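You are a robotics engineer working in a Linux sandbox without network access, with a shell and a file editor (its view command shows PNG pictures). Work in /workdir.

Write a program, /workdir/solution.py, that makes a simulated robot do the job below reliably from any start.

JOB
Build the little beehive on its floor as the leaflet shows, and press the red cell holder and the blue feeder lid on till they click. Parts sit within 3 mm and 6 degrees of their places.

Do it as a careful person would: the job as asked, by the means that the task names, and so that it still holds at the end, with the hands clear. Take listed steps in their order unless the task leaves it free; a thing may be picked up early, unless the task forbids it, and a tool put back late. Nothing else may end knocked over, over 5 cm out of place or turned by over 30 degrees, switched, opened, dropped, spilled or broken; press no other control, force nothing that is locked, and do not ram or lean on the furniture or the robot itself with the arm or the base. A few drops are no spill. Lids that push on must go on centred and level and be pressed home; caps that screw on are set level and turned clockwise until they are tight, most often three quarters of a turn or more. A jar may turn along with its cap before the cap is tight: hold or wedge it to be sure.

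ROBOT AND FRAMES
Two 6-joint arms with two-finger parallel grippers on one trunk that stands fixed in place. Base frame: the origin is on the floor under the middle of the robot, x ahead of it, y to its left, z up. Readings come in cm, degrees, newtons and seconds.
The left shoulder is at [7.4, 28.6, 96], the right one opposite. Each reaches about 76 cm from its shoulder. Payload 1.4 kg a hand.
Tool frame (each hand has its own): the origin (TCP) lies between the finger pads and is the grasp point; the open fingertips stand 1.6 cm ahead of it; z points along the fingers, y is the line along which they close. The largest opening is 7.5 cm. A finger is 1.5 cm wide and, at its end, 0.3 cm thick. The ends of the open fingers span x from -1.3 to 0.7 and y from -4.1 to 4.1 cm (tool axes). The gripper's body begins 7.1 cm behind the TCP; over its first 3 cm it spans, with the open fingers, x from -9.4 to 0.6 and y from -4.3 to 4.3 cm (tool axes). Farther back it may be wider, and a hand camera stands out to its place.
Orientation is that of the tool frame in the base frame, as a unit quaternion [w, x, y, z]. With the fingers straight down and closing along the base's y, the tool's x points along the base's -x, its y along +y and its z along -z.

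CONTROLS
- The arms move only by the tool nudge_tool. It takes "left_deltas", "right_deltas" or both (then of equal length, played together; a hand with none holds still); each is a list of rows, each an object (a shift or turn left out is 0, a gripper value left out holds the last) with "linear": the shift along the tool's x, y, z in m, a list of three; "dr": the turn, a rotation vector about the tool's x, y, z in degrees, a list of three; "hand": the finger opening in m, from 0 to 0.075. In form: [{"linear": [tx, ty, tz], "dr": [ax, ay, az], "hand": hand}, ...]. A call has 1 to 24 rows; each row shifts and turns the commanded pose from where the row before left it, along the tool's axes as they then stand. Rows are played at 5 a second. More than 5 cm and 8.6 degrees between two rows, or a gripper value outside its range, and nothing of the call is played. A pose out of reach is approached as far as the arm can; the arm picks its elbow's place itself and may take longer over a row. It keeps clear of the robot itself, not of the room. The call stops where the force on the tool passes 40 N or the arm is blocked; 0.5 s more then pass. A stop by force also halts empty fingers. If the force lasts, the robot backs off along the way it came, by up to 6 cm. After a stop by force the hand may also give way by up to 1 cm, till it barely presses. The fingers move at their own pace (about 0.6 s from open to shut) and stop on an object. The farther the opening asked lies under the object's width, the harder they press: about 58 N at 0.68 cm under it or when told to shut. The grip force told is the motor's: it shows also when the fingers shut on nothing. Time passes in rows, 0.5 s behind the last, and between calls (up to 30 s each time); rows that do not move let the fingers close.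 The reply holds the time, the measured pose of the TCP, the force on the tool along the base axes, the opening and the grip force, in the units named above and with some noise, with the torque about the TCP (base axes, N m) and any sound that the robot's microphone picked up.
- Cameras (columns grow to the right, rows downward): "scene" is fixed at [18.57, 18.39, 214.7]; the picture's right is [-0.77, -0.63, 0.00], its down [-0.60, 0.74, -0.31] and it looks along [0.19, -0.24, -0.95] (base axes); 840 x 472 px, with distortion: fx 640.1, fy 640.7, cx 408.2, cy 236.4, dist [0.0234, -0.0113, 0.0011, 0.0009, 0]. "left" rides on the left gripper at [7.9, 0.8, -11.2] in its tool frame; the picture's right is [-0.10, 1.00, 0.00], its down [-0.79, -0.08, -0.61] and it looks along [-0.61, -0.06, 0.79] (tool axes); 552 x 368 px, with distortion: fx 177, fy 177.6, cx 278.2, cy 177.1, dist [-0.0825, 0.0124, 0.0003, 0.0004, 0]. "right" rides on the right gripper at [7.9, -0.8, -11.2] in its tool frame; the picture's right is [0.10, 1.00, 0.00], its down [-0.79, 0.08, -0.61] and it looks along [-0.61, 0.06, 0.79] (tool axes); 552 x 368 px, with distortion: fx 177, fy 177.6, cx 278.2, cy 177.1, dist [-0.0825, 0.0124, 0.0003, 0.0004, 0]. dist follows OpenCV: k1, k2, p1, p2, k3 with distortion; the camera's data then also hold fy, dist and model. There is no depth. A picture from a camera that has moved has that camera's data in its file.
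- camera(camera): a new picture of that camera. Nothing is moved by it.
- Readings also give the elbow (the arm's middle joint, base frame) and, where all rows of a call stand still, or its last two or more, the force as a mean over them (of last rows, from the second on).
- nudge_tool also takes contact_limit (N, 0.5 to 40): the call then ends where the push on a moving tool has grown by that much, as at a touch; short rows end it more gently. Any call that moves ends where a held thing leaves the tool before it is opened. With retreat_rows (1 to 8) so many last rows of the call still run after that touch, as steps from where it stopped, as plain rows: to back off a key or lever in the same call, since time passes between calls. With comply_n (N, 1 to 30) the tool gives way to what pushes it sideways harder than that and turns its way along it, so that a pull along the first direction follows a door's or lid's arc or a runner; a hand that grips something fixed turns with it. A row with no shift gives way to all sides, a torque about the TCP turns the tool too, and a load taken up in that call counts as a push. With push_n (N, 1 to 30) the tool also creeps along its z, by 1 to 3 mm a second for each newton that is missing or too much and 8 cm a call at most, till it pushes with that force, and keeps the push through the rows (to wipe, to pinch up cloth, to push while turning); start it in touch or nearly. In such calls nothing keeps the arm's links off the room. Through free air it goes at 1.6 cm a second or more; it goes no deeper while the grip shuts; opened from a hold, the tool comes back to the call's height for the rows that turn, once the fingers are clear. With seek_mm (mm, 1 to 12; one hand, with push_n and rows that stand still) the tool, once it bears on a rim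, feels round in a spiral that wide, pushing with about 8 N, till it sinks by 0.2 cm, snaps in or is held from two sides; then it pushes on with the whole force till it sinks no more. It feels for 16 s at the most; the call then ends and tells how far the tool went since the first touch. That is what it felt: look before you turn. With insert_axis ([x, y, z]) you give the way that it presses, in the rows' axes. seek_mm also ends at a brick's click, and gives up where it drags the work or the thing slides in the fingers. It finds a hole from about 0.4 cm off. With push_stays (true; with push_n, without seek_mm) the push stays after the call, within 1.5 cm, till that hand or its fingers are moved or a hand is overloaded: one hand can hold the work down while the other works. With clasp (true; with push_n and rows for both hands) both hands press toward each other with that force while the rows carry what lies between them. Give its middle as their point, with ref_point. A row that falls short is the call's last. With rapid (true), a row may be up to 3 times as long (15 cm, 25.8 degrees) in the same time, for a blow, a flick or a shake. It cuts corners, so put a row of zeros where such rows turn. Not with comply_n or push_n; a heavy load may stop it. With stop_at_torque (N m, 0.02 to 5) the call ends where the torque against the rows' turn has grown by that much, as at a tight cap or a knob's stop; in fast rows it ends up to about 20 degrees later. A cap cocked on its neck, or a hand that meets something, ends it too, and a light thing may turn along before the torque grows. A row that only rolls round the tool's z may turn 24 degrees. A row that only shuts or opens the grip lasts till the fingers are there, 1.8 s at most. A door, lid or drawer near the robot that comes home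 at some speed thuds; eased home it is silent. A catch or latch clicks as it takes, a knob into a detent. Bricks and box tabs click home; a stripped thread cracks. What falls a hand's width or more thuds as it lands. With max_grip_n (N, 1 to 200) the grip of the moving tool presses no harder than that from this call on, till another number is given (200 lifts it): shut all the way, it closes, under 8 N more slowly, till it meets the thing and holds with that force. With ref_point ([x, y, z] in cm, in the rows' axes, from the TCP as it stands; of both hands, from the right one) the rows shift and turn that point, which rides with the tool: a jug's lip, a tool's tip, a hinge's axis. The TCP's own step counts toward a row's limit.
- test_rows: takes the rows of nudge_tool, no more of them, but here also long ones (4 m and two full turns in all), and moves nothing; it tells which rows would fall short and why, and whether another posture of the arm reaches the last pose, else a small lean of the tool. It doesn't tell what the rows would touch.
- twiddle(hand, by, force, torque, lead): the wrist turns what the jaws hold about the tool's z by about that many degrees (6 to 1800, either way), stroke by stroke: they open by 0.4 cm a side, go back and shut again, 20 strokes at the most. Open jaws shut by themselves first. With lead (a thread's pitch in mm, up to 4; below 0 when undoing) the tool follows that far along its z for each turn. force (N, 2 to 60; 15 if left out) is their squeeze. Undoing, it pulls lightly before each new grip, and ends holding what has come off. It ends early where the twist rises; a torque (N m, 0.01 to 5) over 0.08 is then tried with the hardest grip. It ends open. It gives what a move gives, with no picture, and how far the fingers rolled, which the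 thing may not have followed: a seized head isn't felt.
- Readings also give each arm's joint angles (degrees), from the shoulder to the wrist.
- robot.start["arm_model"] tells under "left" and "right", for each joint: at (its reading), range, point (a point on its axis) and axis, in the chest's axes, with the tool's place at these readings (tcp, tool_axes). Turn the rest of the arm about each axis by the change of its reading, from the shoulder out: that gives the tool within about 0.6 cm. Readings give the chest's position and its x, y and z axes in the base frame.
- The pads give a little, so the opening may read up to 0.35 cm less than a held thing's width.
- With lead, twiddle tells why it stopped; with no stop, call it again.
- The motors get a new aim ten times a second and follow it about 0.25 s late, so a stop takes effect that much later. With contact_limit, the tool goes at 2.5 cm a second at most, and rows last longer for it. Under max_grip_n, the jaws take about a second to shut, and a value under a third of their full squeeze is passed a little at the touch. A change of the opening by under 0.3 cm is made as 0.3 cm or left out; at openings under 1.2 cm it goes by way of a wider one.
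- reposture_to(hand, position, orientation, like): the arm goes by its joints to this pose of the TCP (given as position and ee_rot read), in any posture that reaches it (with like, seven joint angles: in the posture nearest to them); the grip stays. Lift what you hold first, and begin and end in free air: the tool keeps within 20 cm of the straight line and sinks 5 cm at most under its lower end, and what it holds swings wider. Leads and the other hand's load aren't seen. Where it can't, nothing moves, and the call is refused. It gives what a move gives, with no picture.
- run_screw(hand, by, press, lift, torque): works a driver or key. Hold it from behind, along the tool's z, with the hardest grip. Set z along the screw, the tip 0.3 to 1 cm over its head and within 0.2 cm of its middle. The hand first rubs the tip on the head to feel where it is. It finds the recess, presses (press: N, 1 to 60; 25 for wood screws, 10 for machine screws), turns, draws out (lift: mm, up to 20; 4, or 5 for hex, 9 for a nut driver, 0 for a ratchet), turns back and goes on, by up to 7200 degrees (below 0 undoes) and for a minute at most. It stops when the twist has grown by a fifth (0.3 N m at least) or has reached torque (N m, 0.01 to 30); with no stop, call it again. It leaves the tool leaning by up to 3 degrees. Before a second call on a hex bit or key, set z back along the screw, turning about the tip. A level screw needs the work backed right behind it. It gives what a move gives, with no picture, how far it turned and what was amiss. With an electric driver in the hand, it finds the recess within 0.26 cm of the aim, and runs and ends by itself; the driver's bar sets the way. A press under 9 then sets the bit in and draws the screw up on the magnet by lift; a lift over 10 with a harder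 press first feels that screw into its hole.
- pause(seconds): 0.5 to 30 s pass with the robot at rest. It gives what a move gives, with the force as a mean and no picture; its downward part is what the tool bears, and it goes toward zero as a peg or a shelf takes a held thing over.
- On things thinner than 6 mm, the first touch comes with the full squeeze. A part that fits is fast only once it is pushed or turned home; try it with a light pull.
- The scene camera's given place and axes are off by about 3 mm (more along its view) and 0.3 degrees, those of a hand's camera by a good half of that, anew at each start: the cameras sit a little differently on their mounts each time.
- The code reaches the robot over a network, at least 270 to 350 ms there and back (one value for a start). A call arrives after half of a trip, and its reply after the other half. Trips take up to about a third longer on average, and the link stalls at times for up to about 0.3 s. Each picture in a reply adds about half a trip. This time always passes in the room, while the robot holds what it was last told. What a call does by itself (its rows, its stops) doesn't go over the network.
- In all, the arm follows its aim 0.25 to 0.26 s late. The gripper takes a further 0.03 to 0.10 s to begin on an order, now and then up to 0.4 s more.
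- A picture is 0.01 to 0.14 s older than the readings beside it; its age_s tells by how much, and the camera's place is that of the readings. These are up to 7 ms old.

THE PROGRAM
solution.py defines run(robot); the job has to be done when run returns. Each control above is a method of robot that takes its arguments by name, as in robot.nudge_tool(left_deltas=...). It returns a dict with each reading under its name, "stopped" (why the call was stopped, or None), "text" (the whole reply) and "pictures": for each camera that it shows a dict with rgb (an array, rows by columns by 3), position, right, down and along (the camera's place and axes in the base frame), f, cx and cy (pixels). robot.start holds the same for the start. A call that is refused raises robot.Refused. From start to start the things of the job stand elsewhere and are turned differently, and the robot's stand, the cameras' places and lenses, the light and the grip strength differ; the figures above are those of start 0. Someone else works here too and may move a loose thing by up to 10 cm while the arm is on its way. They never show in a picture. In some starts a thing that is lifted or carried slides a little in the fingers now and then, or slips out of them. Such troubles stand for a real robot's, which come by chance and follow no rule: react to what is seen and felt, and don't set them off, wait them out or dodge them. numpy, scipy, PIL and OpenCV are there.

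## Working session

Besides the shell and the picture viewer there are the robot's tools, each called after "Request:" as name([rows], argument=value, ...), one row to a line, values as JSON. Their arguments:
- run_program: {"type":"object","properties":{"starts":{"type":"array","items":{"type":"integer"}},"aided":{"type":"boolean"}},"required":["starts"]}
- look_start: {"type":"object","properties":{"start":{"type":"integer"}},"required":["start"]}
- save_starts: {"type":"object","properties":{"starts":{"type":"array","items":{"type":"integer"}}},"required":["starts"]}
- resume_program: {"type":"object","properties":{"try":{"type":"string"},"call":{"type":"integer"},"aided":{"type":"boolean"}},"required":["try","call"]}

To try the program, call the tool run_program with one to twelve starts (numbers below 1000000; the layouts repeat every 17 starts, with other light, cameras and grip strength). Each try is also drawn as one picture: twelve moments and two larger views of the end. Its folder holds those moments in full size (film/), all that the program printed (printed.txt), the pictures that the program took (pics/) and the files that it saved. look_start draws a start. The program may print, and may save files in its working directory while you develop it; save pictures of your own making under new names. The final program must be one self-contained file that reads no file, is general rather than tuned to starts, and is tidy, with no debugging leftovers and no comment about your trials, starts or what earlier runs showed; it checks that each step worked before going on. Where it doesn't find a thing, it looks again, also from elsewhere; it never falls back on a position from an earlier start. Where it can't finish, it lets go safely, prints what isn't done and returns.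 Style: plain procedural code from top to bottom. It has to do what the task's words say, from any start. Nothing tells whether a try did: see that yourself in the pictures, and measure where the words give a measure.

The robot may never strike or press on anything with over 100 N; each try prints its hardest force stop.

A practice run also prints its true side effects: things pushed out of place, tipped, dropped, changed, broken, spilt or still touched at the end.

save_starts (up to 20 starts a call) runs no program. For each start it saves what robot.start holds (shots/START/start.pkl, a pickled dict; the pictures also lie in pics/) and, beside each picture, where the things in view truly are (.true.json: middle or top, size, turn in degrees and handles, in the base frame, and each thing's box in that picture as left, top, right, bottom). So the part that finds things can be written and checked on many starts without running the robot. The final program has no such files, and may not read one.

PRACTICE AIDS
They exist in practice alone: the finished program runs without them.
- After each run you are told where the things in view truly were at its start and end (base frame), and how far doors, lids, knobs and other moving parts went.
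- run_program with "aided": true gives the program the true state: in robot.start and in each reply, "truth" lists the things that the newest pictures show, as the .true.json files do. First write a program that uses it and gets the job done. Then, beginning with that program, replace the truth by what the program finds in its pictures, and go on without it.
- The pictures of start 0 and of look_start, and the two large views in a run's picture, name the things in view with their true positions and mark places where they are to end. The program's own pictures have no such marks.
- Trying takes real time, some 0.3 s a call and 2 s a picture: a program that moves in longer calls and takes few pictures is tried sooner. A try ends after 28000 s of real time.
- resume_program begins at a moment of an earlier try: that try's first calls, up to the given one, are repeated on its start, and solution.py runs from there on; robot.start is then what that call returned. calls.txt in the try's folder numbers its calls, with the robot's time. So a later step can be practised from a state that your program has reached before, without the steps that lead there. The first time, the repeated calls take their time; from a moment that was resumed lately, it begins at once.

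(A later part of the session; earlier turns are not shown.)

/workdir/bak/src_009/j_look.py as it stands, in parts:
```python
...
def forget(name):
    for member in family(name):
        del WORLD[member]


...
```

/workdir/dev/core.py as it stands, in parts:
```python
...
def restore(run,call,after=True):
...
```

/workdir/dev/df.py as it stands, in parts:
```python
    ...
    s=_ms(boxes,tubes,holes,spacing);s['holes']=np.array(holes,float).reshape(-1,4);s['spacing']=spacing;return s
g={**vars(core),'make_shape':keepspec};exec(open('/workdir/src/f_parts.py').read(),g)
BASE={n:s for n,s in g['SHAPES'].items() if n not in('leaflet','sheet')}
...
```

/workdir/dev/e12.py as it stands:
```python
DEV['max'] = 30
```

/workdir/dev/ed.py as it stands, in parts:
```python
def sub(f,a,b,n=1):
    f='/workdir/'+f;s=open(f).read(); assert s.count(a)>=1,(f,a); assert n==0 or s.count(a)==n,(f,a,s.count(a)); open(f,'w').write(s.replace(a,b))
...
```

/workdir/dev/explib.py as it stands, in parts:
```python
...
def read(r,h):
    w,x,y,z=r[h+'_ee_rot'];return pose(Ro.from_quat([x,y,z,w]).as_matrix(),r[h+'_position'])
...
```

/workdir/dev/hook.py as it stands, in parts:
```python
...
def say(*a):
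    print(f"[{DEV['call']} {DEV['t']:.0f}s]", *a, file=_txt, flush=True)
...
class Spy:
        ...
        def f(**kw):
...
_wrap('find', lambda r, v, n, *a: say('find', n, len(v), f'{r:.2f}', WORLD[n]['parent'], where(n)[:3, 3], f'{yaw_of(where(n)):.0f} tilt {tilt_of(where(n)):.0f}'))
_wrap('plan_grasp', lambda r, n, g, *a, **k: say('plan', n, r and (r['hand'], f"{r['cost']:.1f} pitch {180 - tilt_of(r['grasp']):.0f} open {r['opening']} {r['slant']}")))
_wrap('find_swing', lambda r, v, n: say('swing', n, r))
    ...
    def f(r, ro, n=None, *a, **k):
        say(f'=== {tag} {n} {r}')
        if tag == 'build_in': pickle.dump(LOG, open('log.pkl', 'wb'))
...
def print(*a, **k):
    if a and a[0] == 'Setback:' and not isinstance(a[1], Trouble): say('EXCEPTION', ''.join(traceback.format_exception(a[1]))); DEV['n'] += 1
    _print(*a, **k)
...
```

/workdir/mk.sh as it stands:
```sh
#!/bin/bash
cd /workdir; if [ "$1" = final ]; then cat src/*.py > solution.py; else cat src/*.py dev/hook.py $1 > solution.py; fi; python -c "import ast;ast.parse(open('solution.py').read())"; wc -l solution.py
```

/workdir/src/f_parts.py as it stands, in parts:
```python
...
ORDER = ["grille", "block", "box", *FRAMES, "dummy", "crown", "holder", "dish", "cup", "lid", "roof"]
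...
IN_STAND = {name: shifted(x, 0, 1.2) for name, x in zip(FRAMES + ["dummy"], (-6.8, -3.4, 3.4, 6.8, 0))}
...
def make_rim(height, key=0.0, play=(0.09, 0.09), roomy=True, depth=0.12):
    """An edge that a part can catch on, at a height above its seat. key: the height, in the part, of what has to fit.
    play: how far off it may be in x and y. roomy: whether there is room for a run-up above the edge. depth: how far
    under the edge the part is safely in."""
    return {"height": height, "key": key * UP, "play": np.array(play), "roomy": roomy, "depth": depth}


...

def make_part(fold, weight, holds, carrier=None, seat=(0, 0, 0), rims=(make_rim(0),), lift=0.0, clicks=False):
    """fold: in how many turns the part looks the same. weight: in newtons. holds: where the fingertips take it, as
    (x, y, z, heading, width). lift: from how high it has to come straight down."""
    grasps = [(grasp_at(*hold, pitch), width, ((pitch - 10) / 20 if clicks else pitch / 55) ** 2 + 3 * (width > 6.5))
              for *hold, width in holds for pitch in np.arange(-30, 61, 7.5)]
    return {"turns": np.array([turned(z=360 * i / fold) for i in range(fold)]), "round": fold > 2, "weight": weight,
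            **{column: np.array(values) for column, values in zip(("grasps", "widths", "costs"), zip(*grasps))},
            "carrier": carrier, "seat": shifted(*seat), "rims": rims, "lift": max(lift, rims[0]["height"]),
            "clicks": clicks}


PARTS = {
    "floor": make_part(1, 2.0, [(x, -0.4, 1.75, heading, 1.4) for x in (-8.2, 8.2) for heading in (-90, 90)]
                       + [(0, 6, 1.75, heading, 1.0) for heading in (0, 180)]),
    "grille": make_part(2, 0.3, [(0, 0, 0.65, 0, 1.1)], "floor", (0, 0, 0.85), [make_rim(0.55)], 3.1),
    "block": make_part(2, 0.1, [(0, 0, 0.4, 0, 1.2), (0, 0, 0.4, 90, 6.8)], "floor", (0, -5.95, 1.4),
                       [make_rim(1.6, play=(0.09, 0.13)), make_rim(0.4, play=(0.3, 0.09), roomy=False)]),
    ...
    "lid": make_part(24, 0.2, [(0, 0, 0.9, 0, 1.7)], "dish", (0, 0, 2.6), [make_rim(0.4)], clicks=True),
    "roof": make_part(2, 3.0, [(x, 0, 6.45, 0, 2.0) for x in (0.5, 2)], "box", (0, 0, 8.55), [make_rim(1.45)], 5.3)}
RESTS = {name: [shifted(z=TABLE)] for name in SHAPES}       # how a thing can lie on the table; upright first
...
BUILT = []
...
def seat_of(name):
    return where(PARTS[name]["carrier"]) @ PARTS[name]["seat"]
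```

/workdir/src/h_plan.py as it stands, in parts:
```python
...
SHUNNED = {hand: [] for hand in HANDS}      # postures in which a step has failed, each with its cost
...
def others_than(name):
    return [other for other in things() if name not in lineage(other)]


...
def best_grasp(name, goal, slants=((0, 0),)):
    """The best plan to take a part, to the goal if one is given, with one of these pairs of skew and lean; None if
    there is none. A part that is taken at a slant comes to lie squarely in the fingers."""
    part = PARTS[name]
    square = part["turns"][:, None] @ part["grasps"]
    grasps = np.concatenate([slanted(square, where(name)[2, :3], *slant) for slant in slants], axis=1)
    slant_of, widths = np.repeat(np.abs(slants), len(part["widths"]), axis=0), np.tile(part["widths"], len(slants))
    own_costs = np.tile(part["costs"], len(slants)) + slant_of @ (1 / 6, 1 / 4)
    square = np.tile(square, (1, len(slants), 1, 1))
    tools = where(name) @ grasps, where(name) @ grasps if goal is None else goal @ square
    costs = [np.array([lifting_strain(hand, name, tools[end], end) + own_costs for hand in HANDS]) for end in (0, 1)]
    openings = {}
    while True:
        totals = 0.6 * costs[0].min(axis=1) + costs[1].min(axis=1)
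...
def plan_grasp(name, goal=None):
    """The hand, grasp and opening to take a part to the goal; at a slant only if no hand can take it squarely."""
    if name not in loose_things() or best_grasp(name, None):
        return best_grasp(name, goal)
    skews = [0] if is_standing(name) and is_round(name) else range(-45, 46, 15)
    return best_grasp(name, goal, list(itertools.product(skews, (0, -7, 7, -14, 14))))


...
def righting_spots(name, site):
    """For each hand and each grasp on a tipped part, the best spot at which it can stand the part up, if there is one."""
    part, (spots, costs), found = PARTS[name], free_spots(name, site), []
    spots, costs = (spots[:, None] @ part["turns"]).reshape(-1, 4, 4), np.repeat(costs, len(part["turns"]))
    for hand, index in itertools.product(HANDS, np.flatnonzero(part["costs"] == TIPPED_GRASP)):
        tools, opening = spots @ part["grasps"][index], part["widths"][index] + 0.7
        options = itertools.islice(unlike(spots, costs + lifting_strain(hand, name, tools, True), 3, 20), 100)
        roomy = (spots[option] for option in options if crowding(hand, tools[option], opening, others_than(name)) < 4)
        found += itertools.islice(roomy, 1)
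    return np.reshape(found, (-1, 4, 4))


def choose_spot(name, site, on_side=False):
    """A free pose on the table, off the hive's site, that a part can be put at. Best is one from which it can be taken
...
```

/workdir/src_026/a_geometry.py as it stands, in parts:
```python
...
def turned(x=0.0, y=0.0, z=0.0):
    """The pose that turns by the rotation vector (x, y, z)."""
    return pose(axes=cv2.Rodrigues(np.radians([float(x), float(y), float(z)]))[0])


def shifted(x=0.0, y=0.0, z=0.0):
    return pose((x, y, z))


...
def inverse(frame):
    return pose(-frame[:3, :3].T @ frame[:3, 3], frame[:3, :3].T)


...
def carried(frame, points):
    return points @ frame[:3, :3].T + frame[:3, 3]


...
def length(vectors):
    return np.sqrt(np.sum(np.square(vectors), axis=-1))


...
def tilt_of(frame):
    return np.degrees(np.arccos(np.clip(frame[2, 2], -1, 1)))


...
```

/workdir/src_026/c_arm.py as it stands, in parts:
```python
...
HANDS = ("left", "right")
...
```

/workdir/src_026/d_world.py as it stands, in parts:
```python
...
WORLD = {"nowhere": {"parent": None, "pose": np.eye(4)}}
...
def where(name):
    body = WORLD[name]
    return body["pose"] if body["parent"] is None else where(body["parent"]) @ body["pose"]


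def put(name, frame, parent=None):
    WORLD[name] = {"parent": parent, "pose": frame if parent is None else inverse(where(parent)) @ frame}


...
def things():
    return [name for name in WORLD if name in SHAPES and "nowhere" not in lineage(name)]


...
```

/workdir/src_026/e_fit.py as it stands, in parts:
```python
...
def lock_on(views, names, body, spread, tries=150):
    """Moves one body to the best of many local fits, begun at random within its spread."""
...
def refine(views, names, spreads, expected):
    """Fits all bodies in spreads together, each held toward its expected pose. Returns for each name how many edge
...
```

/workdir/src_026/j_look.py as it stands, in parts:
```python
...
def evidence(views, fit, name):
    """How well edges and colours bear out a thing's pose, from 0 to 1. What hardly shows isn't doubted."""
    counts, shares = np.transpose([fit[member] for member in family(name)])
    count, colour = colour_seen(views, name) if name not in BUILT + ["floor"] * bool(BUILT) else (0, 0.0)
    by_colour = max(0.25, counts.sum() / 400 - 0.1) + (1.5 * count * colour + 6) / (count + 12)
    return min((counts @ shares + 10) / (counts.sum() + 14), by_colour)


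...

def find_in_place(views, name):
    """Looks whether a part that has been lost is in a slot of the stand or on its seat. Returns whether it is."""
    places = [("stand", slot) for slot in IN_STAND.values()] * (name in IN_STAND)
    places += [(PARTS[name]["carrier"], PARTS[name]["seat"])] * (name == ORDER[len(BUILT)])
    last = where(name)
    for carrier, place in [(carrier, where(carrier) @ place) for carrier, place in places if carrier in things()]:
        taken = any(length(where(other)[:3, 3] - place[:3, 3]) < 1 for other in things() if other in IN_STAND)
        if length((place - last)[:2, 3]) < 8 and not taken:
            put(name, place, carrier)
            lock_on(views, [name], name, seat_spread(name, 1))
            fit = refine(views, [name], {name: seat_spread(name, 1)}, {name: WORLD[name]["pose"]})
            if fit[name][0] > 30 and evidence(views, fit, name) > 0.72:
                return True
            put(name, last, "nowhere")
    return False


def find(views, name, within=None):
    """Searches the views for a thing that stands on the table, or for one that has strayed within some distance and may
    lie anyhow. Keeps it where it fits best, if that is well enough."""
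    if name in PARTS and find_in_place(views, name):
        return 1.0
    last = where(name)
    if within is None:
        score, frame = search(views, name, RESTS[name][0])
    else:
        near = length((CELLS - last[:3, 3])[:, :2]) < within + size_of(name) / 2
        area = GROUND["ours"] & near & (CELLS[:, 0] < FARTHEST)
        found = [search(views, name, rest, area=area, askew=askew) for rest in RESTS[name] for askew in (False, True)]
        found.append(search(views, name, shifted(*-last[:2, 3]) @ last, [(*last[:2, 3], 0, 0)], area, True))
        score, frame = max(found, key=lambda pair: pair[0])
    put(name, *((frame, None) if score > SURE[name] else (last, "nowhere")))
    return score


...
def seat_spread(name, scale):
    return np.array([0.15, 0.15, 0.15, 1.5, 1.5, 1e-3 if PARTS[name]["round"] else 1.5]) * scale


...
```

View /workdir/v/s.png

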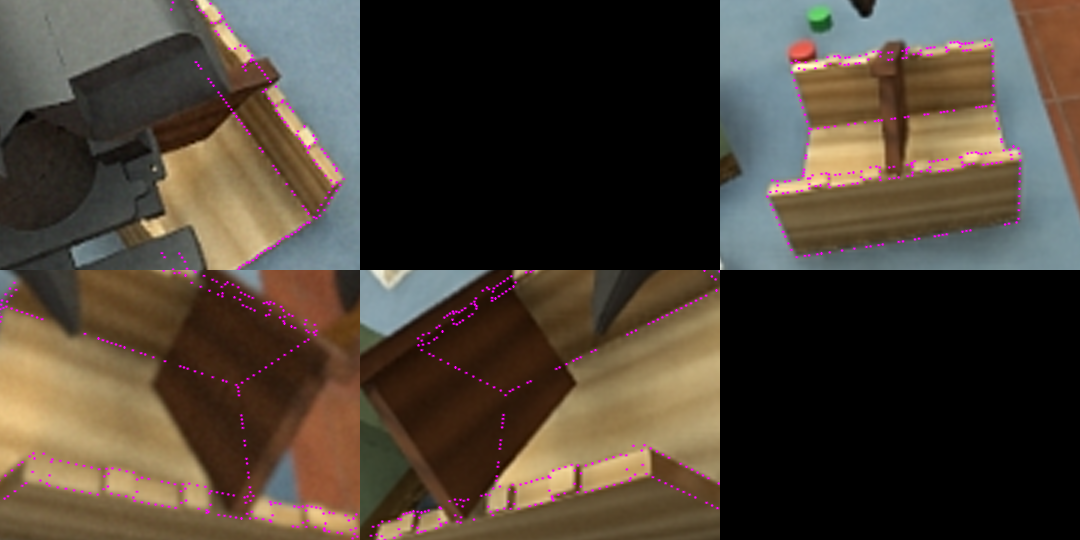

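```bash
cd /workdir; cat > /tmp/ed1.py <<'E'
import sys; sys.path.insert(0,'dev')
from ed import *
s=open('src/j_look.py').read()
a=s.index('def find_in_place(');b=s.index('def find(views')
s=s[:a]+'''def find_in_place(views, name):
    """Looks whether a part that has been lost is in a slot of the stand or on its seat; a frame may hang there by one
    lug. Returns whether it is."""
    last = where(name)
    places = [("stand", slot) for slot in IN_STAND.values()] * (name in IN_STAND)
    places += [(PARTS[name]["carrier"], PARTS[name]["seat"])] * (name == ORDER[len(BUILT)])
    places = [(carrier, where(carrier) @ place) for carrier, place in places if carrier in things()]
    taken = [where(other)[:3, 3] for other in others_than(name) if other in IN_STAND]
    best = 0.72, last, "nowhere"
    for (carrier, place), angle in itertools.product(places, range(-36, 37, 12) if name in IN_STAND else [0]):
        if length((place - last)[:2, 3]) < 8 and all(length(other - place[:3, 3]) > 1 for other in taken):
            lug, spread = shifted(0, -5.7 * np.sign(angle), 6.7), seat_spread(name, 2 if angle else 1)
            put(name, place @ lug @ turned(x=angle) @ inverse(lug), carrier)
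            lock_on(views, [name], name, spread)
            fit = refine(views, [name], {name: spread}, {name: WORLD[name]["pose"]})
            score = (fit[name][0] > 30) * evidence(views, fit, name) - 0.04 * bool(angle)
            best = max(best, (score, where(name), carrier), key=lambda entry: entry[0])
    put(name, *best[1:])
    return name in things()


'''+s[b:]
open('src/j_look.py','w').write(s)
sub('src/f_parts.py','''def make_part(fold, weight, holds, carrier=None, seat=(0, 0, 0), rims=(make_rim(0),), lift=0.0, clicks=False):
    """fold: in how many turns the part looks the same. weight: in newtons. holds: where the fingertips take it, as
    (x, y, z, heading, width). lift: from how high it has to come straight down."""''','''def make_part(fold, weight, holds, carrier=None, seat=(0, 0, 0), rims=(make_rim(0),), lift=0.0, clicks=False, end=0.0):
    """fold: in how many turns the part looks the same. weight: in newtons. holds: where the fingertips take it, as
    (x, y, z, heading, width). lift: from how high it has to come straight down. end: how much nearer to the end of its
    handle it is taken at a slant, lest a finger ride up over the handle's edge."""''')
sub('src/f_parts.py','''            "clicks": clicks}''','''            "clicks": clicks, "end": end}''')
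sub('src/f_parts.py','''"box", (0, 0, 8.55), [make_rim(1.45)], 5.3)}''','''"box", (0, 0, 8.55), [make_rim(1.45)], 5.3,
                      end=2.7)}''')
sub('src/h_plan.py','''    square = part["turns"][:, None] @ part["grasps"]
    grasps = np.conc''','''    square = part["turns"][:, None] @ shifted(x=-part["end"] * (len(slants) > 1)) @ part["grasps"]
    grasps = np.conc''')
sub('dev/hook.py',"lambda r, n, g, *a, **k: say('plan'","lambda r, n, *a, **k: say('plan'")
E
python /tmp/ed1.py; cd dev; export OMP_NUM_THREADS=1 OPENBLAS_NUM_THREADS=1; cat > t8.py <<'E'
import core
from core import *
G=core.__dict__
ev=G['evidence'];L=[]
def e2(v,f,n):
    x=ev(v,f,n);L.append((round(x,2),int(f[n][0]),round(tilt_of(where(n)))));return x
G['evidence']=e2
for c in (481,488,495,533):
    V,e=restore('026_start36',c);L.clear();t=time.time()
    if 'dummy' in things(): forget('dummy')
    r=find_in_place(V,'dummy');print(c,e[1],len(V),r,carried(where('dummy'),np.array([0,0,3.8])),tilt_of(where('dummy')),sorted(L)[::-1][:4],f'{time.time()-t:.1f}s',[(t['centre'],t['tilt']) for t in e[7] if 'dummy' in t['name'] and 'tilt' in t])
    if r:
        p=plan_grasp('dummy',seat_of('dummy'));print('   ',p and (p['hand'],p['cost'],180-tilt_of(where('dummy')@p['grasp'])))
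for run,c in (('026_start42',821),('026_start49',811),('026_start36',900)):
    try: V,e=restore(run,c)
    except StopIteration: continue
    for h in HANDS: SHUNNED[h].clear()
    if WORLD['roof']['parent'] is None:
        BUILT[:]=ORDER[:-1];t=time.time();sp=choose_spot('roof',where('floor'));p=plan_grasp('roof',sp);print(run,sp[:3,3],p['hand'],p['cost'],p['slant'],p['grasp'][:3].round(2).tolist(),f'{time.time()-t:.1f}s')
E
python t8.py
```

```text
481 481 3 True [ 38.76 -29.01  82.95] 34.948325548934214 [(np.float64(0.87), 122, 35), (np.float64(0.75), 99, 13), (np.float64(0.66), 116, 13), (np.float64(0.66), 114, 25)] 1.4s [([39.3, -28.7, 82.8], 34)]
    ('right', np.float64(5.14336291941059), np.float64(4.948360145972714))
488 488 2 False [ 30.66 -28.45  78.71] 2.982711921443099 [] 0.0s [([39.3, -28.7, 82.8], 34)]
495 498 3 False [ 30.66 -28.45  78.71] 2.982711921443099 [] 0.0s [([39.3, -28.7, 82.8], 34)]
533 533 2 False [ 30.4  -30.7   78.89] 3.263431983333194 [] 0.0s [([39.3, -28.7, 82.8], 34)]
026_start42 [62. 20. 74.] left 15.125239094982355 45 [[-0.35, 0.71, 0.61, -3.1], [0.35, 0.71, -0.61, 0.98], [-0.87, 0.0, -0.5, 7.81]] 2.6s
026_start49 [66. 16. 74.] left 14.939241722310125 45 [[0.35, 0.71, -0.61, 3.1], [0.35, -0.71, -0.61, 0.98], [-0.87, -0.0, -0.5, 7.81]] 2.5s
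026_start36 [60. 22. 74.] left 6.126131393794124 15 [[0.68, 0.26, -0.68, 1.69], [0.18, -0.97, -0.18, 0.29], [-0.71, 0.0, -0.71, 8.04]] 2.7s
```

```bash
cd /workdir; cat > /tmp/ed2.py <<'E'
import sys; sys.path.insert(0,'dev')
from ed import *
sub('src/f_parts.py','''def make_part(fold, weight, holds, carrier=None, seat=(0, 0, 0), rims=(make_rim(0),), lift=0.0, clicks=False, end=0.0):
    """fold: in how many turns the part looks the same. weight: in newtons. holds: where the fingertips take it, as
    (x, y, z, heading, width). lift: from how high it has to come straight down. end: how much nearer to the end of its
    handle it is taken at a slant, lest a finger ride up over the handle's edge."""''','''def make_part(fold, weight, holds, carrier=None, seat=(0, 0, 0), rims=(make_rim(0),), lift=0.0, clicks=False):
    """fold: in how many turns the part looks the same. weight: in newtons. holds: where the fingertips take it, as
    (x, y, z, heading, width). lift: from how high it has to come straight down."""''')
sub('src/f_parts.py','''            "clicks": clicks, "end": end}''','''            "clicks": clicks}''')
sub('src/f_parts.py','''"box", (0, 0, 8.55), [make_rim(1.45)], 5.3,
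                      end=2.7)}''','''"box", (0, 0, 8.55), [make_rim(1.45)], 5.3)}''')
sub('src/h_plan.py','''    square = part["turns"][:, None] @ shifted(x=-part["end"] * (len(slants) > 1)) @ part["grasps"]
''','''    square = part["turns"][:, None] @ part["grasps"]
''')
E
python /tmp/ed2.py; ./mk.sh final; python dev/lint.py; awk 'length>120{print FILENAME": "FNR}' src/*.py; cat /tmp/a2.txt; cat src/d_world.py; cat dev/mock.py | head -60
```

```text
2350 solution.py
unused top []
long [(1278, 122)]
src/h_plan.py: 310
026_start33 [1, 1, 1]
026_start49 ['none0', 'none0', 1]
026_start31 [2, 2, 2]
026_start36 [2, 2, 2]
026_start38 ['none0', 1, 2]
026_start42 [2, 2, 2]
026_start43 [2, 2, 2]
cup 1 ok 18 of 21 mean 1.7222222222222223 261s
026_start33 [2, 2, 2]
026_start49 [1, 1, 2]
026_start31 [1, 2, 1]


# -------------------------------------------------------------------------------------------------------------- world
# WORLD holds what the program believes: each body's pose, relative to its parent where it has one. A held part is a
# child of its hand, a part that is built in is a child of the part that carries it, and a thing that has yet to be
# found is a child of "nowhere".

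WORLD = {"nowhere": {"parent": None, "pose": np.eye(4)}}
ARMS = {hand: {"error": np.zeros(9)} for hand in HANDS}
RANDOM = np.random.default_rng(0)


class Trouble(Exception):
    """A step has not worked."""


def where(name):
    body = WORLD[name]
    return body["pose"] if body["parent"] is None else where(body["parent"]) @ body["pose"]


def put(name, frame, parent=None):
    WORLD[name] = {"parent": parent, "pose": frame if parent is None else inverse(where(parent)) @ frame}


def forget(name):
    put(name, where(name), "nowhere")


def lineage(name):
    return [] if name is None else [name] + lineage(WORLD[name]["parent"])


def things():
    return [name for name in WORLD if name in SHAPES and "nowhere" not in lineage(name)]


def loose_things():
    return [name for name in things() if WORLD[name]["parent"] is None and name != "floor"]


def true_tool(hand, joints):
    """Where the tool truly is at these readings. An arm's error is six joint angles and a shift."""
    error = ARMS[hand]["error"]
    return shifted(*error[6:]) @ tool_at(hand, joints + error[:6])


def joints_to_read(hand, tool):
    error = ARMS[hand]["error"]
    return joints_for(hand, shifted(*-error[6:]) @ tool) - error[:6]


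def corners(x, y, z):
    return np.array(list(itertools.product(x, y, z)), float)


def make_hull(points):
    hull = ConvexHull(points)
    return {"corners": points[hull.vertices], "planes": np.unique(np.round(hull.equations, 4), axis=0),
            "faces": points[hull.simplices]}


# The hand in the tool's axes; a finger as it stands on the side of +y with the grip shut.
FINGER_NECK = corners((-2.6, 0.65), (0, 0.58), (-1.2,))
FINGER_HULLS = [make_hull(np.vstack([corners((-0.35, 0.65), (0, 0.2), (1.6,)), FINGER_NECK])),
                make_hull(np.vstack([FINGER_NECK, corners((-6.0, 0.65), (0, 2.3), (-5.4,)),
                                     corners((-7.5, 0.65), (0, 2.3), (-7.2,))]))]
PALM_HULLS = [make_hull(corners((-9.4, 0.65), (-4.3, 4.3), (-10.1, -6.4))),
              make_hull(corners((-7.4, -1.4), (-3.0, 3.0), (-19.0, -10.1)))]
CAMERA_HULLS = [make_hull(corners((6.8, 10.2), (-2.2, 2.2), (-13.6, -10.0))),
                make_hull(corners((-1.4, 8.0), (-1.2, 1.2), (-14.5, -12.0)))]
LINK_HULLS = {1: make_hull(corners((-4.5, 4.5), (-5.0, 5.0), (-4.0, 31.0))),
              2: make_hull(corners((-9.5, -2.0), (-4.0, 4.0), (-4.0, 28.0))),
              3: make_hull(corners((-8.5, 3.5), (-3.5, 3.5), (-3.0, 10.5)))}


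def robot_hulls(hand, with_camera=True):
    """The arm's convex pieces, each with its pose."""
    tool, half = where(hand), ARMS[hand]["opening"] / 2
    frames = joint_frames(hand, ARMS[hand]["joints"])
    pieces = [(hull, frames[index]) for index, hull in LINK_HULLS.items()]
    pieces += [(hull, tool) for hull in PALM_HULLS + (CAMERA_HULLS if with_camera else [])]
    return pieces + [(hull, tool @ np.diag([1, side, 1, 1]) @ shifted(y=half))
                     for hull in FINGER_HULLS for side in (-1, 1)]


def hull_hides(hull, eye, points, grown):
    normals, offsets = hull["planes"][:, :3], hull["planes"][:, 3] - grown
    rates = (points - eye) @ normals.T
    shares = -(normals @ eye + offsets) / np.where(np.abs(rates) < 1e-9, 1e-9, rates)
    return np.where(rates < 0, shares, 0).max(axis=1) < np.minimum(np.where(rates >= 0, shares, 1).min(axis=1), 1)


def robot_hides(camera, points):
    eye = where(camera)[:3, 3]
    hidden = np.zeros(len(points), bool)
    for hand in HANDS:
        own = hand in lineage(camera)
        for hull, frame in robot_hulls(hand, with_camera=not own):
            hidden |= hull_hides(hull, into(frame, eye), into(frame, points), 0.15 if own else 0.4)
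    return hidden


def things_hide(camera, points, names):
    eye = where(camera)[:3, 3]
    hidden = np.zeros(len(points), bool)
    for name in names:
        frame = where(name)
        hidden |= first_hit(SHAPES[name], into(frame, eye), into(frame, points), -0.02) < 1
    return hidden
import sys,os,pickle,json
sys.path.insert(0,'/workdir/dev');os.chdir('/tmp')
import core
exec(compile(open('/workdir/solution.py').read(),'solution.py','exec'))
s=int(sys.argv[1]);st,log=pickle.load(open(f'/workdir/runs/008_start{s}/log.pkl','rb'));P=log[1][1]
class R:
    Refused=KeyError
    def __init__(q): q.start=st;q.T={h:read_tool(st,h) for h in HANDS};q.o={h:7.5 for h in HANDS};q.t=0
    def rep(q):
        r={'stopped':None,'text':'t: click'*any(f.name=='press_home' for f in traceback.extract_stack()),'t':q.t,'chest position':[0,0,96],'chest axes':np.eye(3)}
        for h in HANDS:
            T=q.T[h];j=joints_for(h,T);side=1 if h=='right' else -1
            r.update({h+'_position':T[:3,3],h+'_ee_rot':np.roll(Rotation.from_matrix(T[:3,:3]).as_quat(),1),h+'_opening':q.o[h],h+'_contact_force':0,h+'_grasp_force':0,h+'_joint angles':np.insert(j*[side,1,1,1,side,side]+[0,0,0,0,90,0],2,0)})
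        return r
    def nudge_tool(q,**k):
        for h in HANDS:
            rows=k.get(h+'_deltas',[]);assert len(rows)<=24
            for row in rows:
                assert length(np.array(row['linear']))<=.05 and length(np.array(row['dr']))<=8.6,row
                q.T[h]=q.T[h]@stepped(np.r_[np.array(row['linear'])*100,row['dr']]);q.t+=.2
                if 'hand' in row: q.o[h]=row['hand']*100 or W[0]
        q.t+=.85;return q.rep()
    def test_rows(q,**k):
        assert all(len(v)<=24 for v in k.values());return {'text':''}
    def reposture_to(q,**k): return q.rep()
    def camera(q,camera): q.t+=.5;return {'pictures':{camera:P[camera]}}
W=[0];_pg=plan_grasp
def plan_grasp(n,g):
    p=_pg(n,g)
    if p: W[0]=p['width']
    return p
_sv=survey
def survey(r,n,l=1):
    global fit_views
    SURVEY[:]=[(15,-25,110,75,0,0)];_sv(r,n);print(missing_things());f=fit_views
    def fit_views(v,sp,b=1):
        a=_state();fit=f(v,sp);WORLD.update(a[0]);[ARMS[h].update(a[1][h]) for h in HANDS];return fit
    globals()['evidence']=lambda *a:1
DEV['max']=1
SLACK*=0.01;SAG*=0
_run(Spy(R()));print(DEV['call'],DEV['t'])
```

```bash
cd /workdir; python - <<'E'
import sys; sys.path.insert(0,'dev')
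from ed import *
sub('src/h_plan.py','"""For each hand and each grasp on a tipped part, the best spot at which it can stand the part up, if there is one."""','"""For each hand and each grasp on a tipped part, the best spot, if any, at which it can stand the part up."""')
E
pkill -f t6.py; rm -rf src_027; cp -r src src_027; ./mk.sh dev/e12.py
```

```text
2445 solution.py
```

Request:
run_program(starts=[40,36,22,44,46,47,48,50,51,52,54,58], aided=true)

```text
start 40: the program ran to its end; ended at 529 s after 238 calls; force stops 0; side effects: none; picture: runs/027_start40/film.png
truly, at the start (base frame, cm): hive floor middle [53.5, -2.5, 75.9], turned 96.0 degrees; floor grille middle [31.0, 0.9, 74.8], turned -94.0 degrees; entrance block middle [39.6, 3.5, 74.8], turned -111.0 degrees; brood box middle [62.0, -28.8, 78.9], turned -88.0 degrees; comb frame middle [36.7, -21.6, 79.0], turned -89.0 degrees; comb frame middle [36.8, -24.9, 79.0], turned -89.0 degrees; comb frame middle [36.9, -31.7, 79.0], turned -89.0 degrees; comb frame middle [37.0, -35.1, 79.0], turned -89.0 degrees; dummy board middle [36.9, -28.3, 79.0], turned -89.0 degrees; crown board middle [33.5, 18.5, 75.2], turned 92.0 degrees; feeder dish middle [30.9, -14.2, 75.5], turned -111.0 degrees; feeder cup middle [49.6, -33.2, 74.9], turned 85.0 degrees; hive roof middle [59.4, 25.3, 77.9], turned 13.0 degrees; queen cell holder middle [47.3, -15.7, 75.0], turned -96.0 degrees; feeder lid middle [38.6, 38.2, 74.9], turned -12.0 degrees; frame stand middle [36.9, -28.3, 78.1], turned -89.0 degrees
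truly, at the end (base frame, cm): hive floor middle [37.6, -3.5, 75.9], turned 0.0 degrees; floor grille middle [71.6, 45.5, 74.8], turned -1.0 degrees; entrance block middle [49.9, -38.0, 74.8], turned -158.0 degrees; brood box middle [62.0, -28.8, 78.9], turned -88.0 degrees; comb frame middle [36.7, -21.6, 79.0], turned -89.0 degrees; comb frame middle [36.8, -24.9, 79.0], turned -89.0 degrees; comb frame middle [36.9, -31.7, 79.0], turned -89.0 degrees; comb frame middle [37.0, -35.1, 79.0], turned -89.0 degrees; dummy board middle [36.9, -28.3, 79.0], turned -89.0 degrees; crown board middle [33.5, 18.5, 75.2], turned 92.0 degrees; feeder dish middle [50.2, -25.9, 75.5], turned -179.0 degrees; feeder cup middle [49.6, -33.2, 74.9], turned 85.0 degrees; hive roof middle [59.4, 25.3, 77.9], turned 13.0 degrees; queen cell holder middle [47.3, -15.7, 75.0], turned -96.0 degrees; feeder lid middle [38.6, 38.2, 74.9], turned -12.0 degrees; frame stand middle [36.9, -28.3, 78.1], turned -89.0 degrees
Setback: the grille isn't where it was expected
Setback: no hand can take the grille
Setback: no hand can take the grille
Setback: no hand can take the grille
Setback: no hand can take the grille
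Setback: no hand can take the grille
Setback: no hand can take the grille
Setback: no hand can take the grille
Setback: no hand can take the grille
Setback: no hand can take the grille
Not done: grille, block, box, frame 1, frame 2, frame 3, frame 4, dummy, crown, holder, dish, cup, lid, roof
built 0 cpu 124

start 36: the program ran to its end; ended at 1712 s after 871 calls; force stops 0; side effects: none; picture: runs/027_start36/film.png
truly, at the start (base frame, cm): hive floor middle [59.9, -7.8, 75.9], turned 87.0 degrees; floor grille middle [32.3, 0.8, 74.8], turned -18.0 degrees; entrance block middle [41.7, -5.6, 74.8], turned -93.0 degrees; brood box middle [58.4, -31.6, 78.9], turned -167.0 degrees; comb frame middle [39.4, -21.8, 79.0], turned -90.0 degrees; comb frame middle [39.4, -25.2, 79.0], turned -90.0 degrees; comb frame middle [39.4, -32.0, 79.0], turned -90.0 degrees; comb frame middle [39.4, -35.4, 79.0], turned -90.0 degrees; dummy board middle [39.4, -28.6, 79.0], turned -90.0 degrees; crown board middle [36.5, 19.5, 75.2], turned -85.0 degrees; feeder dish middle [30.6, -13.1, 75.5], turned -96.0 degrees; feeder cup middle [46.4, -8.3, 74.9], turned -90.0 degrees; hive roof middle [60.4, 27.7, 77.9], turned 107.0 degrees; queen cell holder middle [47.7, -0.4, 75.0], turned -24.0 degrees; feeder lid middle [34.0, 36.8, 74.9], turned 70.0 degrees; frame stand middle [39.4, -28.6, 78.1], turned -90.0 degrees
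truly, at the end (base frame, cm): hive floor middle [43.7, -3.1, 75.9], turned 120.0 degrees; brood box middle [42.4, -3.8, 81.9], turned -60.0 degrees; hive roof middle [42.4, -3.9, 89.3], turned 120.0 degrees; frame stand middle [39.5, -28.6, 78.1], turned -90.0 degrees; float middle [34.0, 47.0, 75.1], turned -90.0 degrees; bowl hood middle [34.0, 56.5, 77.4], turned -90.0 degrees; cream spout middle [51.4, 49.0, 76.2], turned -90.0 degrees
Setback: the holder doesn't sit right
built 14 cpu 220

start 22: the program ran to its end; ended at 1501 s after 775 calls; force stops 0; side effects: none; picture: runs/027_start22/film.png
truly, at the start (base frame, cm): hive floor middle [46.6, -5.5, 75.9], turned -85.0 degrees; floor grille middle [27.0, -0.1, 74.8], turned -93.0 degrees; entrance block middle [34.0, -0.9, 74.8], turned -89.0 degrees; brood box middle [50.2, -27.8, 78.9], turned 9.0 degrees; comb frame middle [30.5, -22.7, 79.0], turned -83.0 degrees; comb frame middle [30.9, -26.1, 79.0], turned -83.0 degrees; comb frame middle [31.8, -32.8, 79.0], turned -83.0 degrees; comb frame middle [32.2, -36.2, 79.0], turned -83.0 degrees; dummy board middle [31.3, -29.5, 79.0], turned -83.0 degrees; crown board middle [30.5, 19.5, 75.2], turned -85.0 degrees; feeder dish middle [27.1, -12.6, 75.5], turned 97.0 degrees; feeder cup middle [60.8, -4.8, 74.9], turned -37.0 degrees; hive roof middle [53.2, 18.3, 77.9], turned -81.0 degrees; queen cell holder middle [34.3, -13.6, 75.0], turned -72.0 degrees; feeder lid middle [37.3, 36.5, 74.9], turned 89.0 degrees; frame stand middle [31.3, -29.5, 78.1], turned -83.0 degrees
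truly, at the end (base frame, cm): hive floor middle [36.6, -7.0, 75.9], turned -30.0 degrees; entrance block middle [34.3, -10.8, 76.2], turned 150.0 degrees; brood box middle [37.4, -5.8, 81.9], turned 150.0 degrees; hive roof middle [37.4, -5.9, 89.3], turned -31.0 degrees; frame stand middle [31.4, -29.5, 78.1], turned -83.0 degrees; cream spout middle [46.4, 49.0, 76.2], turned -90.0 degrees
built 14 cpu 188

start 44: the program ran to its end; ended at 1501 s after 764 calls; force stops 0; side effects: none; picture: runs/027_start44/film.png
truly, at the start (base frame, cm): hive floor middle [53.0, -4.0, 75.9], turned -16.0 degrees; floor grille middle [32.6, -3.8, 74.8], turned 97.0 degrees; entrance block middle [39.4, -2.8, 74.8], turned -93.0 degrees; brood box middle [56.5, -30.1, 78.9], turned -92.0 degrees; comb frame middle [33.9, -23.5, 79.0], turned -86.0 degrees; comb frame middle [34.1, -26.8, 79.0], turned -86.0 degrees; comb frame middle [34.5, -33.6, 79.0], turned -86.0 degrees; comb frame middle [34.7, -37.0, 79.0], turned -86.0 degrees; dummy board middle [34.3, -30.2, 79.0], turned -86.0 degrees; crown board middle [36.5, 17.1, 75.2], turned -94.0 degrees; feeder dish middle [29.0, -15.8, 75.5], turned -88.0 degrees; feeder cup middle [43.4, -18.2, 74.9], turned 152.0 degrees; hive roof middle [56.1, 22.4, 77.9], turned -87.0 degrees; queen cell holder middle [44.8, -30.4, 75.0], turned 93.0 degrees; feeder lid middle [32.5, 33.7, 74.9], turned 56.0 degrees; frame stand middle [34.3, -30.2, 78.1], turned -86.0 degrees
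truly, at the end (base frame, cm): hive floor middle [34.6, -4.6, 75.9], turned -91.0 degrees; entrance block middle [30.1, -4.6, 76.2], turned -90.0 degrees; brood box middle [36.1, -4.6, 81.9], turned 89.0 degrees; hive roof middle [36.1, -4.6, 89.3], turned -91.0 degrees; frame stand middle [34.4, -30.2, 78.1], turned -86.0 degrees; float middle [34.0, 47.0, 75.1], turned -90.0 degrees; bowl hood middle [34.0, 56.5, 77.4], turned -90.0 degrees; cream spout middle [51.4, 49.0, 76.2], turned -90.0 degrees
Setback: the left hand is blocked
built 14 cpu 203

start 46: the program ran to its end; ended at 1794 s after 896 calls; force stops 0; side effects: none; picture: runs/027_start46/film.png
truly, at the start (base frame, cm): hive floor middle [57.5, -7.5, 75.9], turned -90.0 degrees; floor grille middle [35.3, 0.2, 74.8], turned -88.0 degrees; entrance block middle [44.4, 2.6, 74.8], turned -21.0 degrees; brood box middle [61.2, -31.4, 78.9], turned -89.0 degrees; comb frame middle [42.0, -22.4, 79.0], turned -80.0 degrees; comb frame middle [42.6, -25.7, 79.0], turned -80.0 degrees; comb frame middle [43.9, -32.4, 79.0], turned -80.0 degrees; comb frame middle [44.5, -35.8, 79.0], turned -80.0 degrees; dummy board middle [43.3, -29.1, 79.0], turned -80.0 degrees; crown board middle [40.7, 16.1, 75.2], turned -89.0 degrees; feeder dish middle [37.2, -10.4, 75.5], turned -65.0 degrees; feeder cup middle [44.0, -2.4, 74.9], turned -74.0 degrees; hive roof middle [60.8, 13.5, 77.9], turned -12.0 degrees; queen cell holder middle [44.8, -9.6, 75.0], turned -110.0 degrees; feeder lid middle [43.4, 38.1, 74.9], turned 74.0 degrees; frame stand middle [43.3, -29.1, 78.1], turned -80.0 degrees
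truly, at the end (base frame, cm): hive floor middle [40.6, -6.1, 75.9], turned -90.0 degrees; entrance block middle [36.2, -6.1, 76.2], turned -90.0 degrees; brood box middle [42.1, -6.2, 81.9], turned -91.0 degrees; hive roof middle [42.1, -6.2, 89.3], turned -91.0 degrees; frame stand middle [43.3, -29.1, 78.1], turned -80.0 degrees; float middle [39.0, 47.0, 75.1], turned -90.0 degrees; bowl hood middle [39.0, 56.5, 77.4], turned -90.0 degrees
Setback: the holder doesn't sit right
Setback: the lid slipped out of the fingers
built 14 cpu 229

start 47: the program ran to its end; ended at 1962 s after 913 calls; force stops 0; side effects: none; picture: runs/027_start47/film.png
truly, at the start (base frame, cm): hive floor middle [46.6, -11.6, 75.9], turned 96.0 degrees; floor grille middle [26.5, 0.4, 74.8], turned 99.0 degrees; entrance block middle [45.4, 6.7, 74.8], turned -106.0 degrees; brood box middle [53.9, -38.1, 78.9], turned 90.0 degrees; comb frame middle [35.2, -29.1, 79.0], turned -95.0 degrees; comb frame middle [35.0, -32.5, 79.0], turned -95.0 degrees; comb frame middle [34.4, -39.3, 79.0], turned -95.0 degrees; comb frame middle [34.2, -42.7, 79.0], turned -95.0 degrees; dummy board middle [34.7, -35.9, 79.0], turned -95.0 degrees; crown board middle [30.2, 17.4, 75.2], turned -101.0 degrees; feeder dish middle [28.6, -18.1, 75.5], turned 129.0 degrees; feeder cup middle [45.9, -24.6, 74.9], turned -103.0 degrees; hive roof middle [59.8, 23.4, 77.9], turned -176.0 degrees; queen cell holder middle [59.9, -20.2, 75.0], turned -121.0 degrees; feeder lid middle [54.4, 8.1, 74.9], turned -128.0 degrees; frame stand middle [34.7, -35.9, 78.1], turned -95.0 degrees
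truly, at the end (base frame, cm): hive floor middle [38.8, -7.7, 75.9], turned -30.0 degrees; entrance block middle [36.6, -11.5, 76.2], turned 150.0 degrees; brood box middle [39.6, -6.5, 81.9], turned 150.0 degrees; comb frame middle [42.2, -7.9, 82.1], turned -30.0 degrees; comb frame middle [37.0, -4.9, 82.1], turned -30.0 degrees; comb frame middle [34.5, -3.5, 82.1], turned -30.0 degrees; dummy board middle [44.7, -9.5, 82.1], turned -30.0 degrees; crown board middle [39.8, -6.2, 87.6], turned -28.0 degrees; feeder dish middle [28.6, -18.1, 75.5], turned 129.0 degrees; feeder cup middle [45.9, -24.6, 74.9], turned -103.0 degrees; hive roof middle [59.8, 23.4, 77.9], turned -176.0 degrees; queen cell holder middle [83.3, 34.4, 75.4], turned -90.0 degrees; feeder lid middle [54.4, 8.2, 74.9], turned -128.0 degrees; frame stand middle [34.8, -35.9, 78.1], turned -95.0 degrees; float middle [29.0, 42.0, 75.1], turned -90.0 degrees; bowl hood middle [29.0, 51.5, 77.4], turned -90.0 degrees
Setback: something has fallen
Setback: the holder isn't where it was expected
Setback: the holder can't be found
Setback: the holder can't be found
Setback: the holder can't be found
Setback: the holder can't be found
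Setback: the holder can't be found
Setback: the holder can't be found
Setback: the holder can't be found
Setback: the holder can't be found
Not done: holder, dish, cup, lid, roof
built 9 cpu 527

start 48: the program ran to its end; ended at 1792 s after 905 calls; force stops 0; side effects: none; picture: runs/027_start48/film.png
truly, at the start (base frame, cm): hive floor middle [53.1, -9.3, 75.9], turned -180.0 degrees; floor grille middle [25.7, 0.5, 74.8], turned -84.0 degrees; entrance block middle [39.3, 0.7, 74.8], turned 152.0 degrees; brood box middle [52.4, -31.1, 78.9], turned 28.0 degrees; comb frame middle [30.9, -22.1, 79.0], turned -86.0 degrees; comb frame middle [31.1, -25.5, 79.0], turned -86.0 degrees; comb frame middle [31.6, -32.3, 79.0], turned -86.0 degrees; comb frame middle [31.9, -35.7, 79.0], turned -86.0 degrees; dummy board middle [31.4, -28.9, 79.0], turned -86.0 degrees; crown board middle [30.9, 20.3, 75.2], turned -92.0 degrees; feeder dish middle [23.3, -13.9, 75.5], turned 148.0 degrees; feeder cup middle [59.1, 4.4, 74.9], turned -111.0 degrees; hive roof middle [51.6, 22.2, 77.9], turned -131.0 degrees; queen cell holder middle [34.4, -12.7, 75.0], turned 15.0 degrees; feeder lid middle [32.8, 35.9, 74.9], turned -10.0 degrees; frame stand middle [31.4, -28.9, 78.1], turned -86.0 degrees
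truly, at the end (base frame, cm): hive floor middle [31.4, -3.4, 75.9], turned -105.0 degrees; entrance block middle [27.1, -2.3, 76.2], turned -105.0 degrees; brood box middle [32.9, -3.9, 81.9], turned 75.0 degrees; hive roof middle [33.0, -3.8, 89.3], turned 75.0 degrees; frame stand middle [31.4, -28.8, 78.1], turned -86.0 degrees; float middle [29.0, 47.0, 75.1], turned -90.0 degrees; bowl hood middle [29.0, 56.5, 77.4], turned -90.0 degrees; cream spout middle [46.4, 49.0, 76.2], turned -90.0 degrees
Setback: the dummy slipped out of the fingers
Setback: the holder doesn't sit right
Setback: the cup isn't where it was expected
built 14 cpu 235

start 50: the program ran to its end; ended at 1586 s after 806 calls; force stops 0; side effects: none; picture: runs/027_start50/film.png
truly, at the start (base frame, cm): hive floor middle [62.4, -8.9, 75.9], turned 11.0 degrees; floor grille middle [36.8, 0.9, 74.8], turned -89.0 degrees; entrance block middle [45.9, -4.5, 74.8], turned -116.0 degrees; brood box middle [64.8, -30.6, 78.9], turned -83.0 degrees; comb frame middle [42.0, -23.5, 79.0], turned -84.0 degrees; comb frame middle [42.4, -26.8, 79.0], turned -84.0 degrees; comb frame middle [43.1, -33.6, 79.0], turned -84.0 degrees; comb frame middle [43.5, -37.0, 79.0], turned -84.0 degrees; dummy board middle [42.8, -30.2, 79.0], turned -84.0 degrees; crown board middle [40.5, 17.8, 75.2], turned 83.0 degrees; feeder dish middle [38.0, -14.0, 75.5], turned -69.0 degrees; feeder cup middle [32.1, -32.8, 74.9], turned 71.0 degrees; hive roof middle [60.4, 10.8, 77.9], turned 180.0 degrees; queen cell holder middle [47.9, -16.4, 75.0], turned -180.0 degrees; feeder lid middle [44.8, 35.5, 74.9], turned -97.0 degrees; frame stand middle [42.8, -30.2, 78.1],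 turned -84.0 degrees
truly, at the end (base frame, cm): hive floor middle [41.2, -9.0, 75.9], turned -1.0 degrees; entrance block middle [41.2, -13.5, 76.2], turned 179.0 degrees; brood box middle [41.3, -7.5, 81.9], turned -1.0 degrees; hive roof middle [41.3, -7.5, 89.3], turned 179.0 degrees; frame stand middle [42.8, -30.2, 78.1], turned -84.0 degrees; float middle [39.0, 47.0, 75.1], turned -90.0 degrees; bowl hood middle [39.0, 56.5, 77.4], turned -90.0 degrees
built 14 cpu 201

start 51: the program ran to its end; ended at 1663 s after 830 calls; force stops 0; side effects: none; picture: runs/027_start51/film.png
truly, at the start (base frame, cm): hive floor middle [57.9, -14.2, 75.9], turned -86.0 degrees; floor grille middle [37.2, -5.5, 74.8], turned -95.0 degrees; entrance block middle [44.3, -15.2, 74.8], turned 51.0 degrees; brood box middle [64.3, -39.0, 78.9], turned 119.0 degrees; comb frame middle [40.5, -32.5, 79.0], turned -92.0 degrees; comb frame middle [40.4, -35.9, 79.0], turned -92.0 degrees; comb frame middle [40.1, -42.7, 79.0], turned -92.0 degrees; comb frame middle [40.0, -46.1, 79.0], turned -92.0 degrees; dummy board middle [40.3, -39.3, 79.0], turned -92.0 degrees; crown board middle [40.6, 11.2, 75.2], turned -85.0 degrees; feeder dish middle [36.3, -18.6, 75.5], turned -104.0 degrees; feeder cup middle [48.9, -26.9, 74.9], turned -166.0 degrees; hive roof middle [61.8, 12.2, 77.9], turned -170.0 degrees; queen cell holder middle [43.9, -23.3, 75.0], turned -117.0 degrees; feeder lid middle [52.8, 28.3, 74.9], turned -175.0 degrees; frame stand middle [40.3, -39.3, 78.1], turned -92.0 degrees
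truly, at the end (base frame, cm): hive floor middle [42.3, -11.7, 75.9], turned 1.0 degrees; entrance block middle [42.4, -16.1, 76.2], turned 1.0 degrees; brood box middle [42.3, -10.2, 81.9], turned -179.0 degrees; hive roof middle [42.3, -10.1, 89.3], turned -179.0 degrees; bowl hood middle [39.0, 46.5, 77.4], turned -90.0 degrees; frame stand middle [40.3, -39.3, 78.1], turned -92.0 degrees; float middle [39.0, 37.0, 75.1], turned -90.0 degrees; bowl base middle [39.0, 57.5, 78.6], turned -90.0 degrees; cream spout middle [56.4, 39.0, 76.2], turned -90.0 degrees
built 14 cpu 205

start 52: the program ran to its end; ended at 1592 s after 803 calls; force stops 0; side effects: none; picture: runs/027_start52/film.png
truly, at the start (base frame, cm): hive floor middle [62.2, -10.4, 75.9], turned 12.0 degrees; floor grille middle [37.6, -0.6, 74.8], turned -87.0 degrees; entrance block middle [31.5, 8.1, 74.8], turned 83.0 degrees; brood box middle [62.2, -31.7, 78.9], turned -79.0 degrees; comb frame middle [40.1, -19.6, 79.0], turned -88.0 degrees; comb frame middle [40.2, -23.0, 79.0], turned -88.0 degrees; comb frame middle [40.4, -29.8, 79.0], turned -88.0 degrees; comb frame middle [40.5, -33.2, 79.0], turned -88.0 degrees; dummy board middle [40.3, -26.4, 79.0], turned -88.0 degrees; crown board middle [41.0, 17.0, 75.2], turned -90.0 degrees; feeder dish middle [35.4, -10.8, 75.5], turned -98.0 degrees; feeder cup middle [50.0, -26.2, 74.9], turned 16.0 degrees; hive roof middle [60.0, 19.7, 77.9], turned -72.0 degrees; queen cell holder middle [46.2, 2.9, 75.0], turned -39.0 degrees; feeder lid middle [42.7, 31.5, 74.9], turned 154.0 degrees; frame stand middle [40.3, -26.4, 78.1], turned -88.0 degrees
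truly, at the end (base frame, cm): hive floor middle [40.8, -6.4, 75.9], turned -91.0 degrees; entrance block middle [36.4, -6.4, 76.2], turned 89.0 degrees; brood box middle [42.3, -6.4, 81.9], turned -91.0 degrees; hive roof middle [42.3, -6.6, 89.3], turned -91.0 degrees; frame stand middle [40.3, -26.4, 78.1], turned -88.0 degrees; float middle [39.0, 47.0, 75.1], turned -90.0 degrees; bowl hood middle [39.0, 56.5, 77.4], turned -90.0 degrees
Setback: the floor isn't where it was expected
built 14 cpu 209

start 54: the program ran to its end; ended at 2288 s after 1058 calls; force stops 0; side effects: none; picture: runs/027_start54/film.png
truly, at the start (base frame, cm): hive floor middle [49.0, -6.6, 75.9], turned -100.0 degrees; floor grille middle [27.0, 2.4, 74.8], turned 169.0 degrees; entrance block middle [37.0, 2.1, 74.8], turned -94.0 degrees; brood box middle [50.5, -31.7, 78.9], turned 74.0 degrees; comb frame middle [31.7, -20.5, 79.0], turned -85.0 degrees; comb frame middle [32.0, -23.9, 79.0], turned -85.0 degrees; comb frame middle [32.6, -30.7, 79.0], turned -85.0 degrees; comb frame middle [32.9, -34.0, 79.0], turned -85.0 degrees; dummy board middle [32.3, -27.3, 79.0], turned -85.0 degrees; crown board middle [31.6, 17.7, 75.2], turned -92.0 degrees; feeder dish middle [24.4, -8.9, 75.5], turned -137.0 degrees; feeder cup middle [51.7, 10.5, 74.9], turned -137.0 degrees; hive roof middle [50.4, 25.4, 77.9], turned -1.0 degrees; queen cell holder middle [32.1, -9.6, 75.0], turned 164.0 degrees; feeder lid middle [32.4, 35.4, 74.9], turned 58.0 degrees; frame stand middle [32.3, -27.3, 78.1], turned -85.0 degrees
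truly, at the end (base frame, cm): hive floor middle [32.4, -5.5, 75.9], turned -90.0 degrees; entrance block middle [28.0, -5.6, 76.2], turned 90.0 degrees; brood box middle [34.0, -5.6, 81.9], turned 90.0 degrees; hive roof middle [34.0, -5.6, 89.3], turned -90.0 degrees; frame stand middle [32.3, -27.3, 78.1], turned -85.0 degrees; float middle [29.0, 47.0, 75.1], turned -90.0 degrees; bowl hood middle [29.0, 56.5, 77.4], turned -90.0 degrees; cream spout middle [46.2, 48.9, 76.2], turned -89.0 degrees
Setback: the grille won't come down to the table
Setback: something has fallen
Setback: the grille slipped out of the fingers
Setback: the left arm was hindered
Setback: the holder doesn't sit right
built 14 cpu 352

start 58: the program ran to its end; ended at 1487 s after 753 calls; force stops 0; side effects: none; picture: runs/027_start58/film.png
truly, at the start (base frame, cm): hive floor middle [53.3, -12.8, 75.9], turned -171.0 degrees; floor grille middle [32.1, -7.6, 74.8], turned -83.0 degrees; entrance block middle [40.2, -6.6, 74.8], turned -90.0 degrees; brood box middle [62.3, -36.1, 78.9], turned 94.0 degrees; comb frame middle [45.1, -28.0, 79.0], turned -83.0 degrees; comb frame middle [45.6, -31.4, 79.0], turned -83.0 degrees; comb frame middle [46.4, -38.1, 79.0], turned -83.0 degrees; comb frame middle [46.8, -41.5, 79.0], turned -83.0 degrees; dummy board middle [46.0, -34.8, 79.0], turned -83.0 degrees; crown board middle [33.8, 11.4, 75.2], turned -87.0 degrees; feeder dish middle [28.1, -23.8, 75.5], turned -126.0 degrees; feeder cup middle [35.5, -20.0, 74.9], turned 94.0 degrees; hive roof middle [56.5, 11.3, 77.9], turned 93.0 degrees; queen cell holder middle [39.2, -13.7, 75.0], turned -99.0 degrees; feeder lid middle [35.2, 32.1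, 74.9], turned -124.0 degrees; frame stand middle [46.0, -34.8, 78.1], turned -83.0 degrees
truly, at the end (base frame, cm): hive floor middle [43.5, -11.7, 75.9], turned -45.0 degrees; entrance block middle [40.5, -14.8, 76.2], turned -45.0 degrees; brood box middle [44.6, -10.5, 81.9], turned 135.0 degrees; hive roof middle [44.6, -10.6, 89.3], turned 134.0 degrees; float middle [34.0, 42.0, 75.1], turned -90.0 degrees; bowl hood middle [34.0, 51.5, 77.4], turned -90.0 degrees; frame stand middle [46.0, -34.7, 78.1], turned -83.0 degrees; cream spout middle [51.4, 44.0, 76.2], turned -90.0 degrees; bowl base middle [34.0, 62.5, 78.6], turned -90.0 degrees
built 14 cpu 194
```

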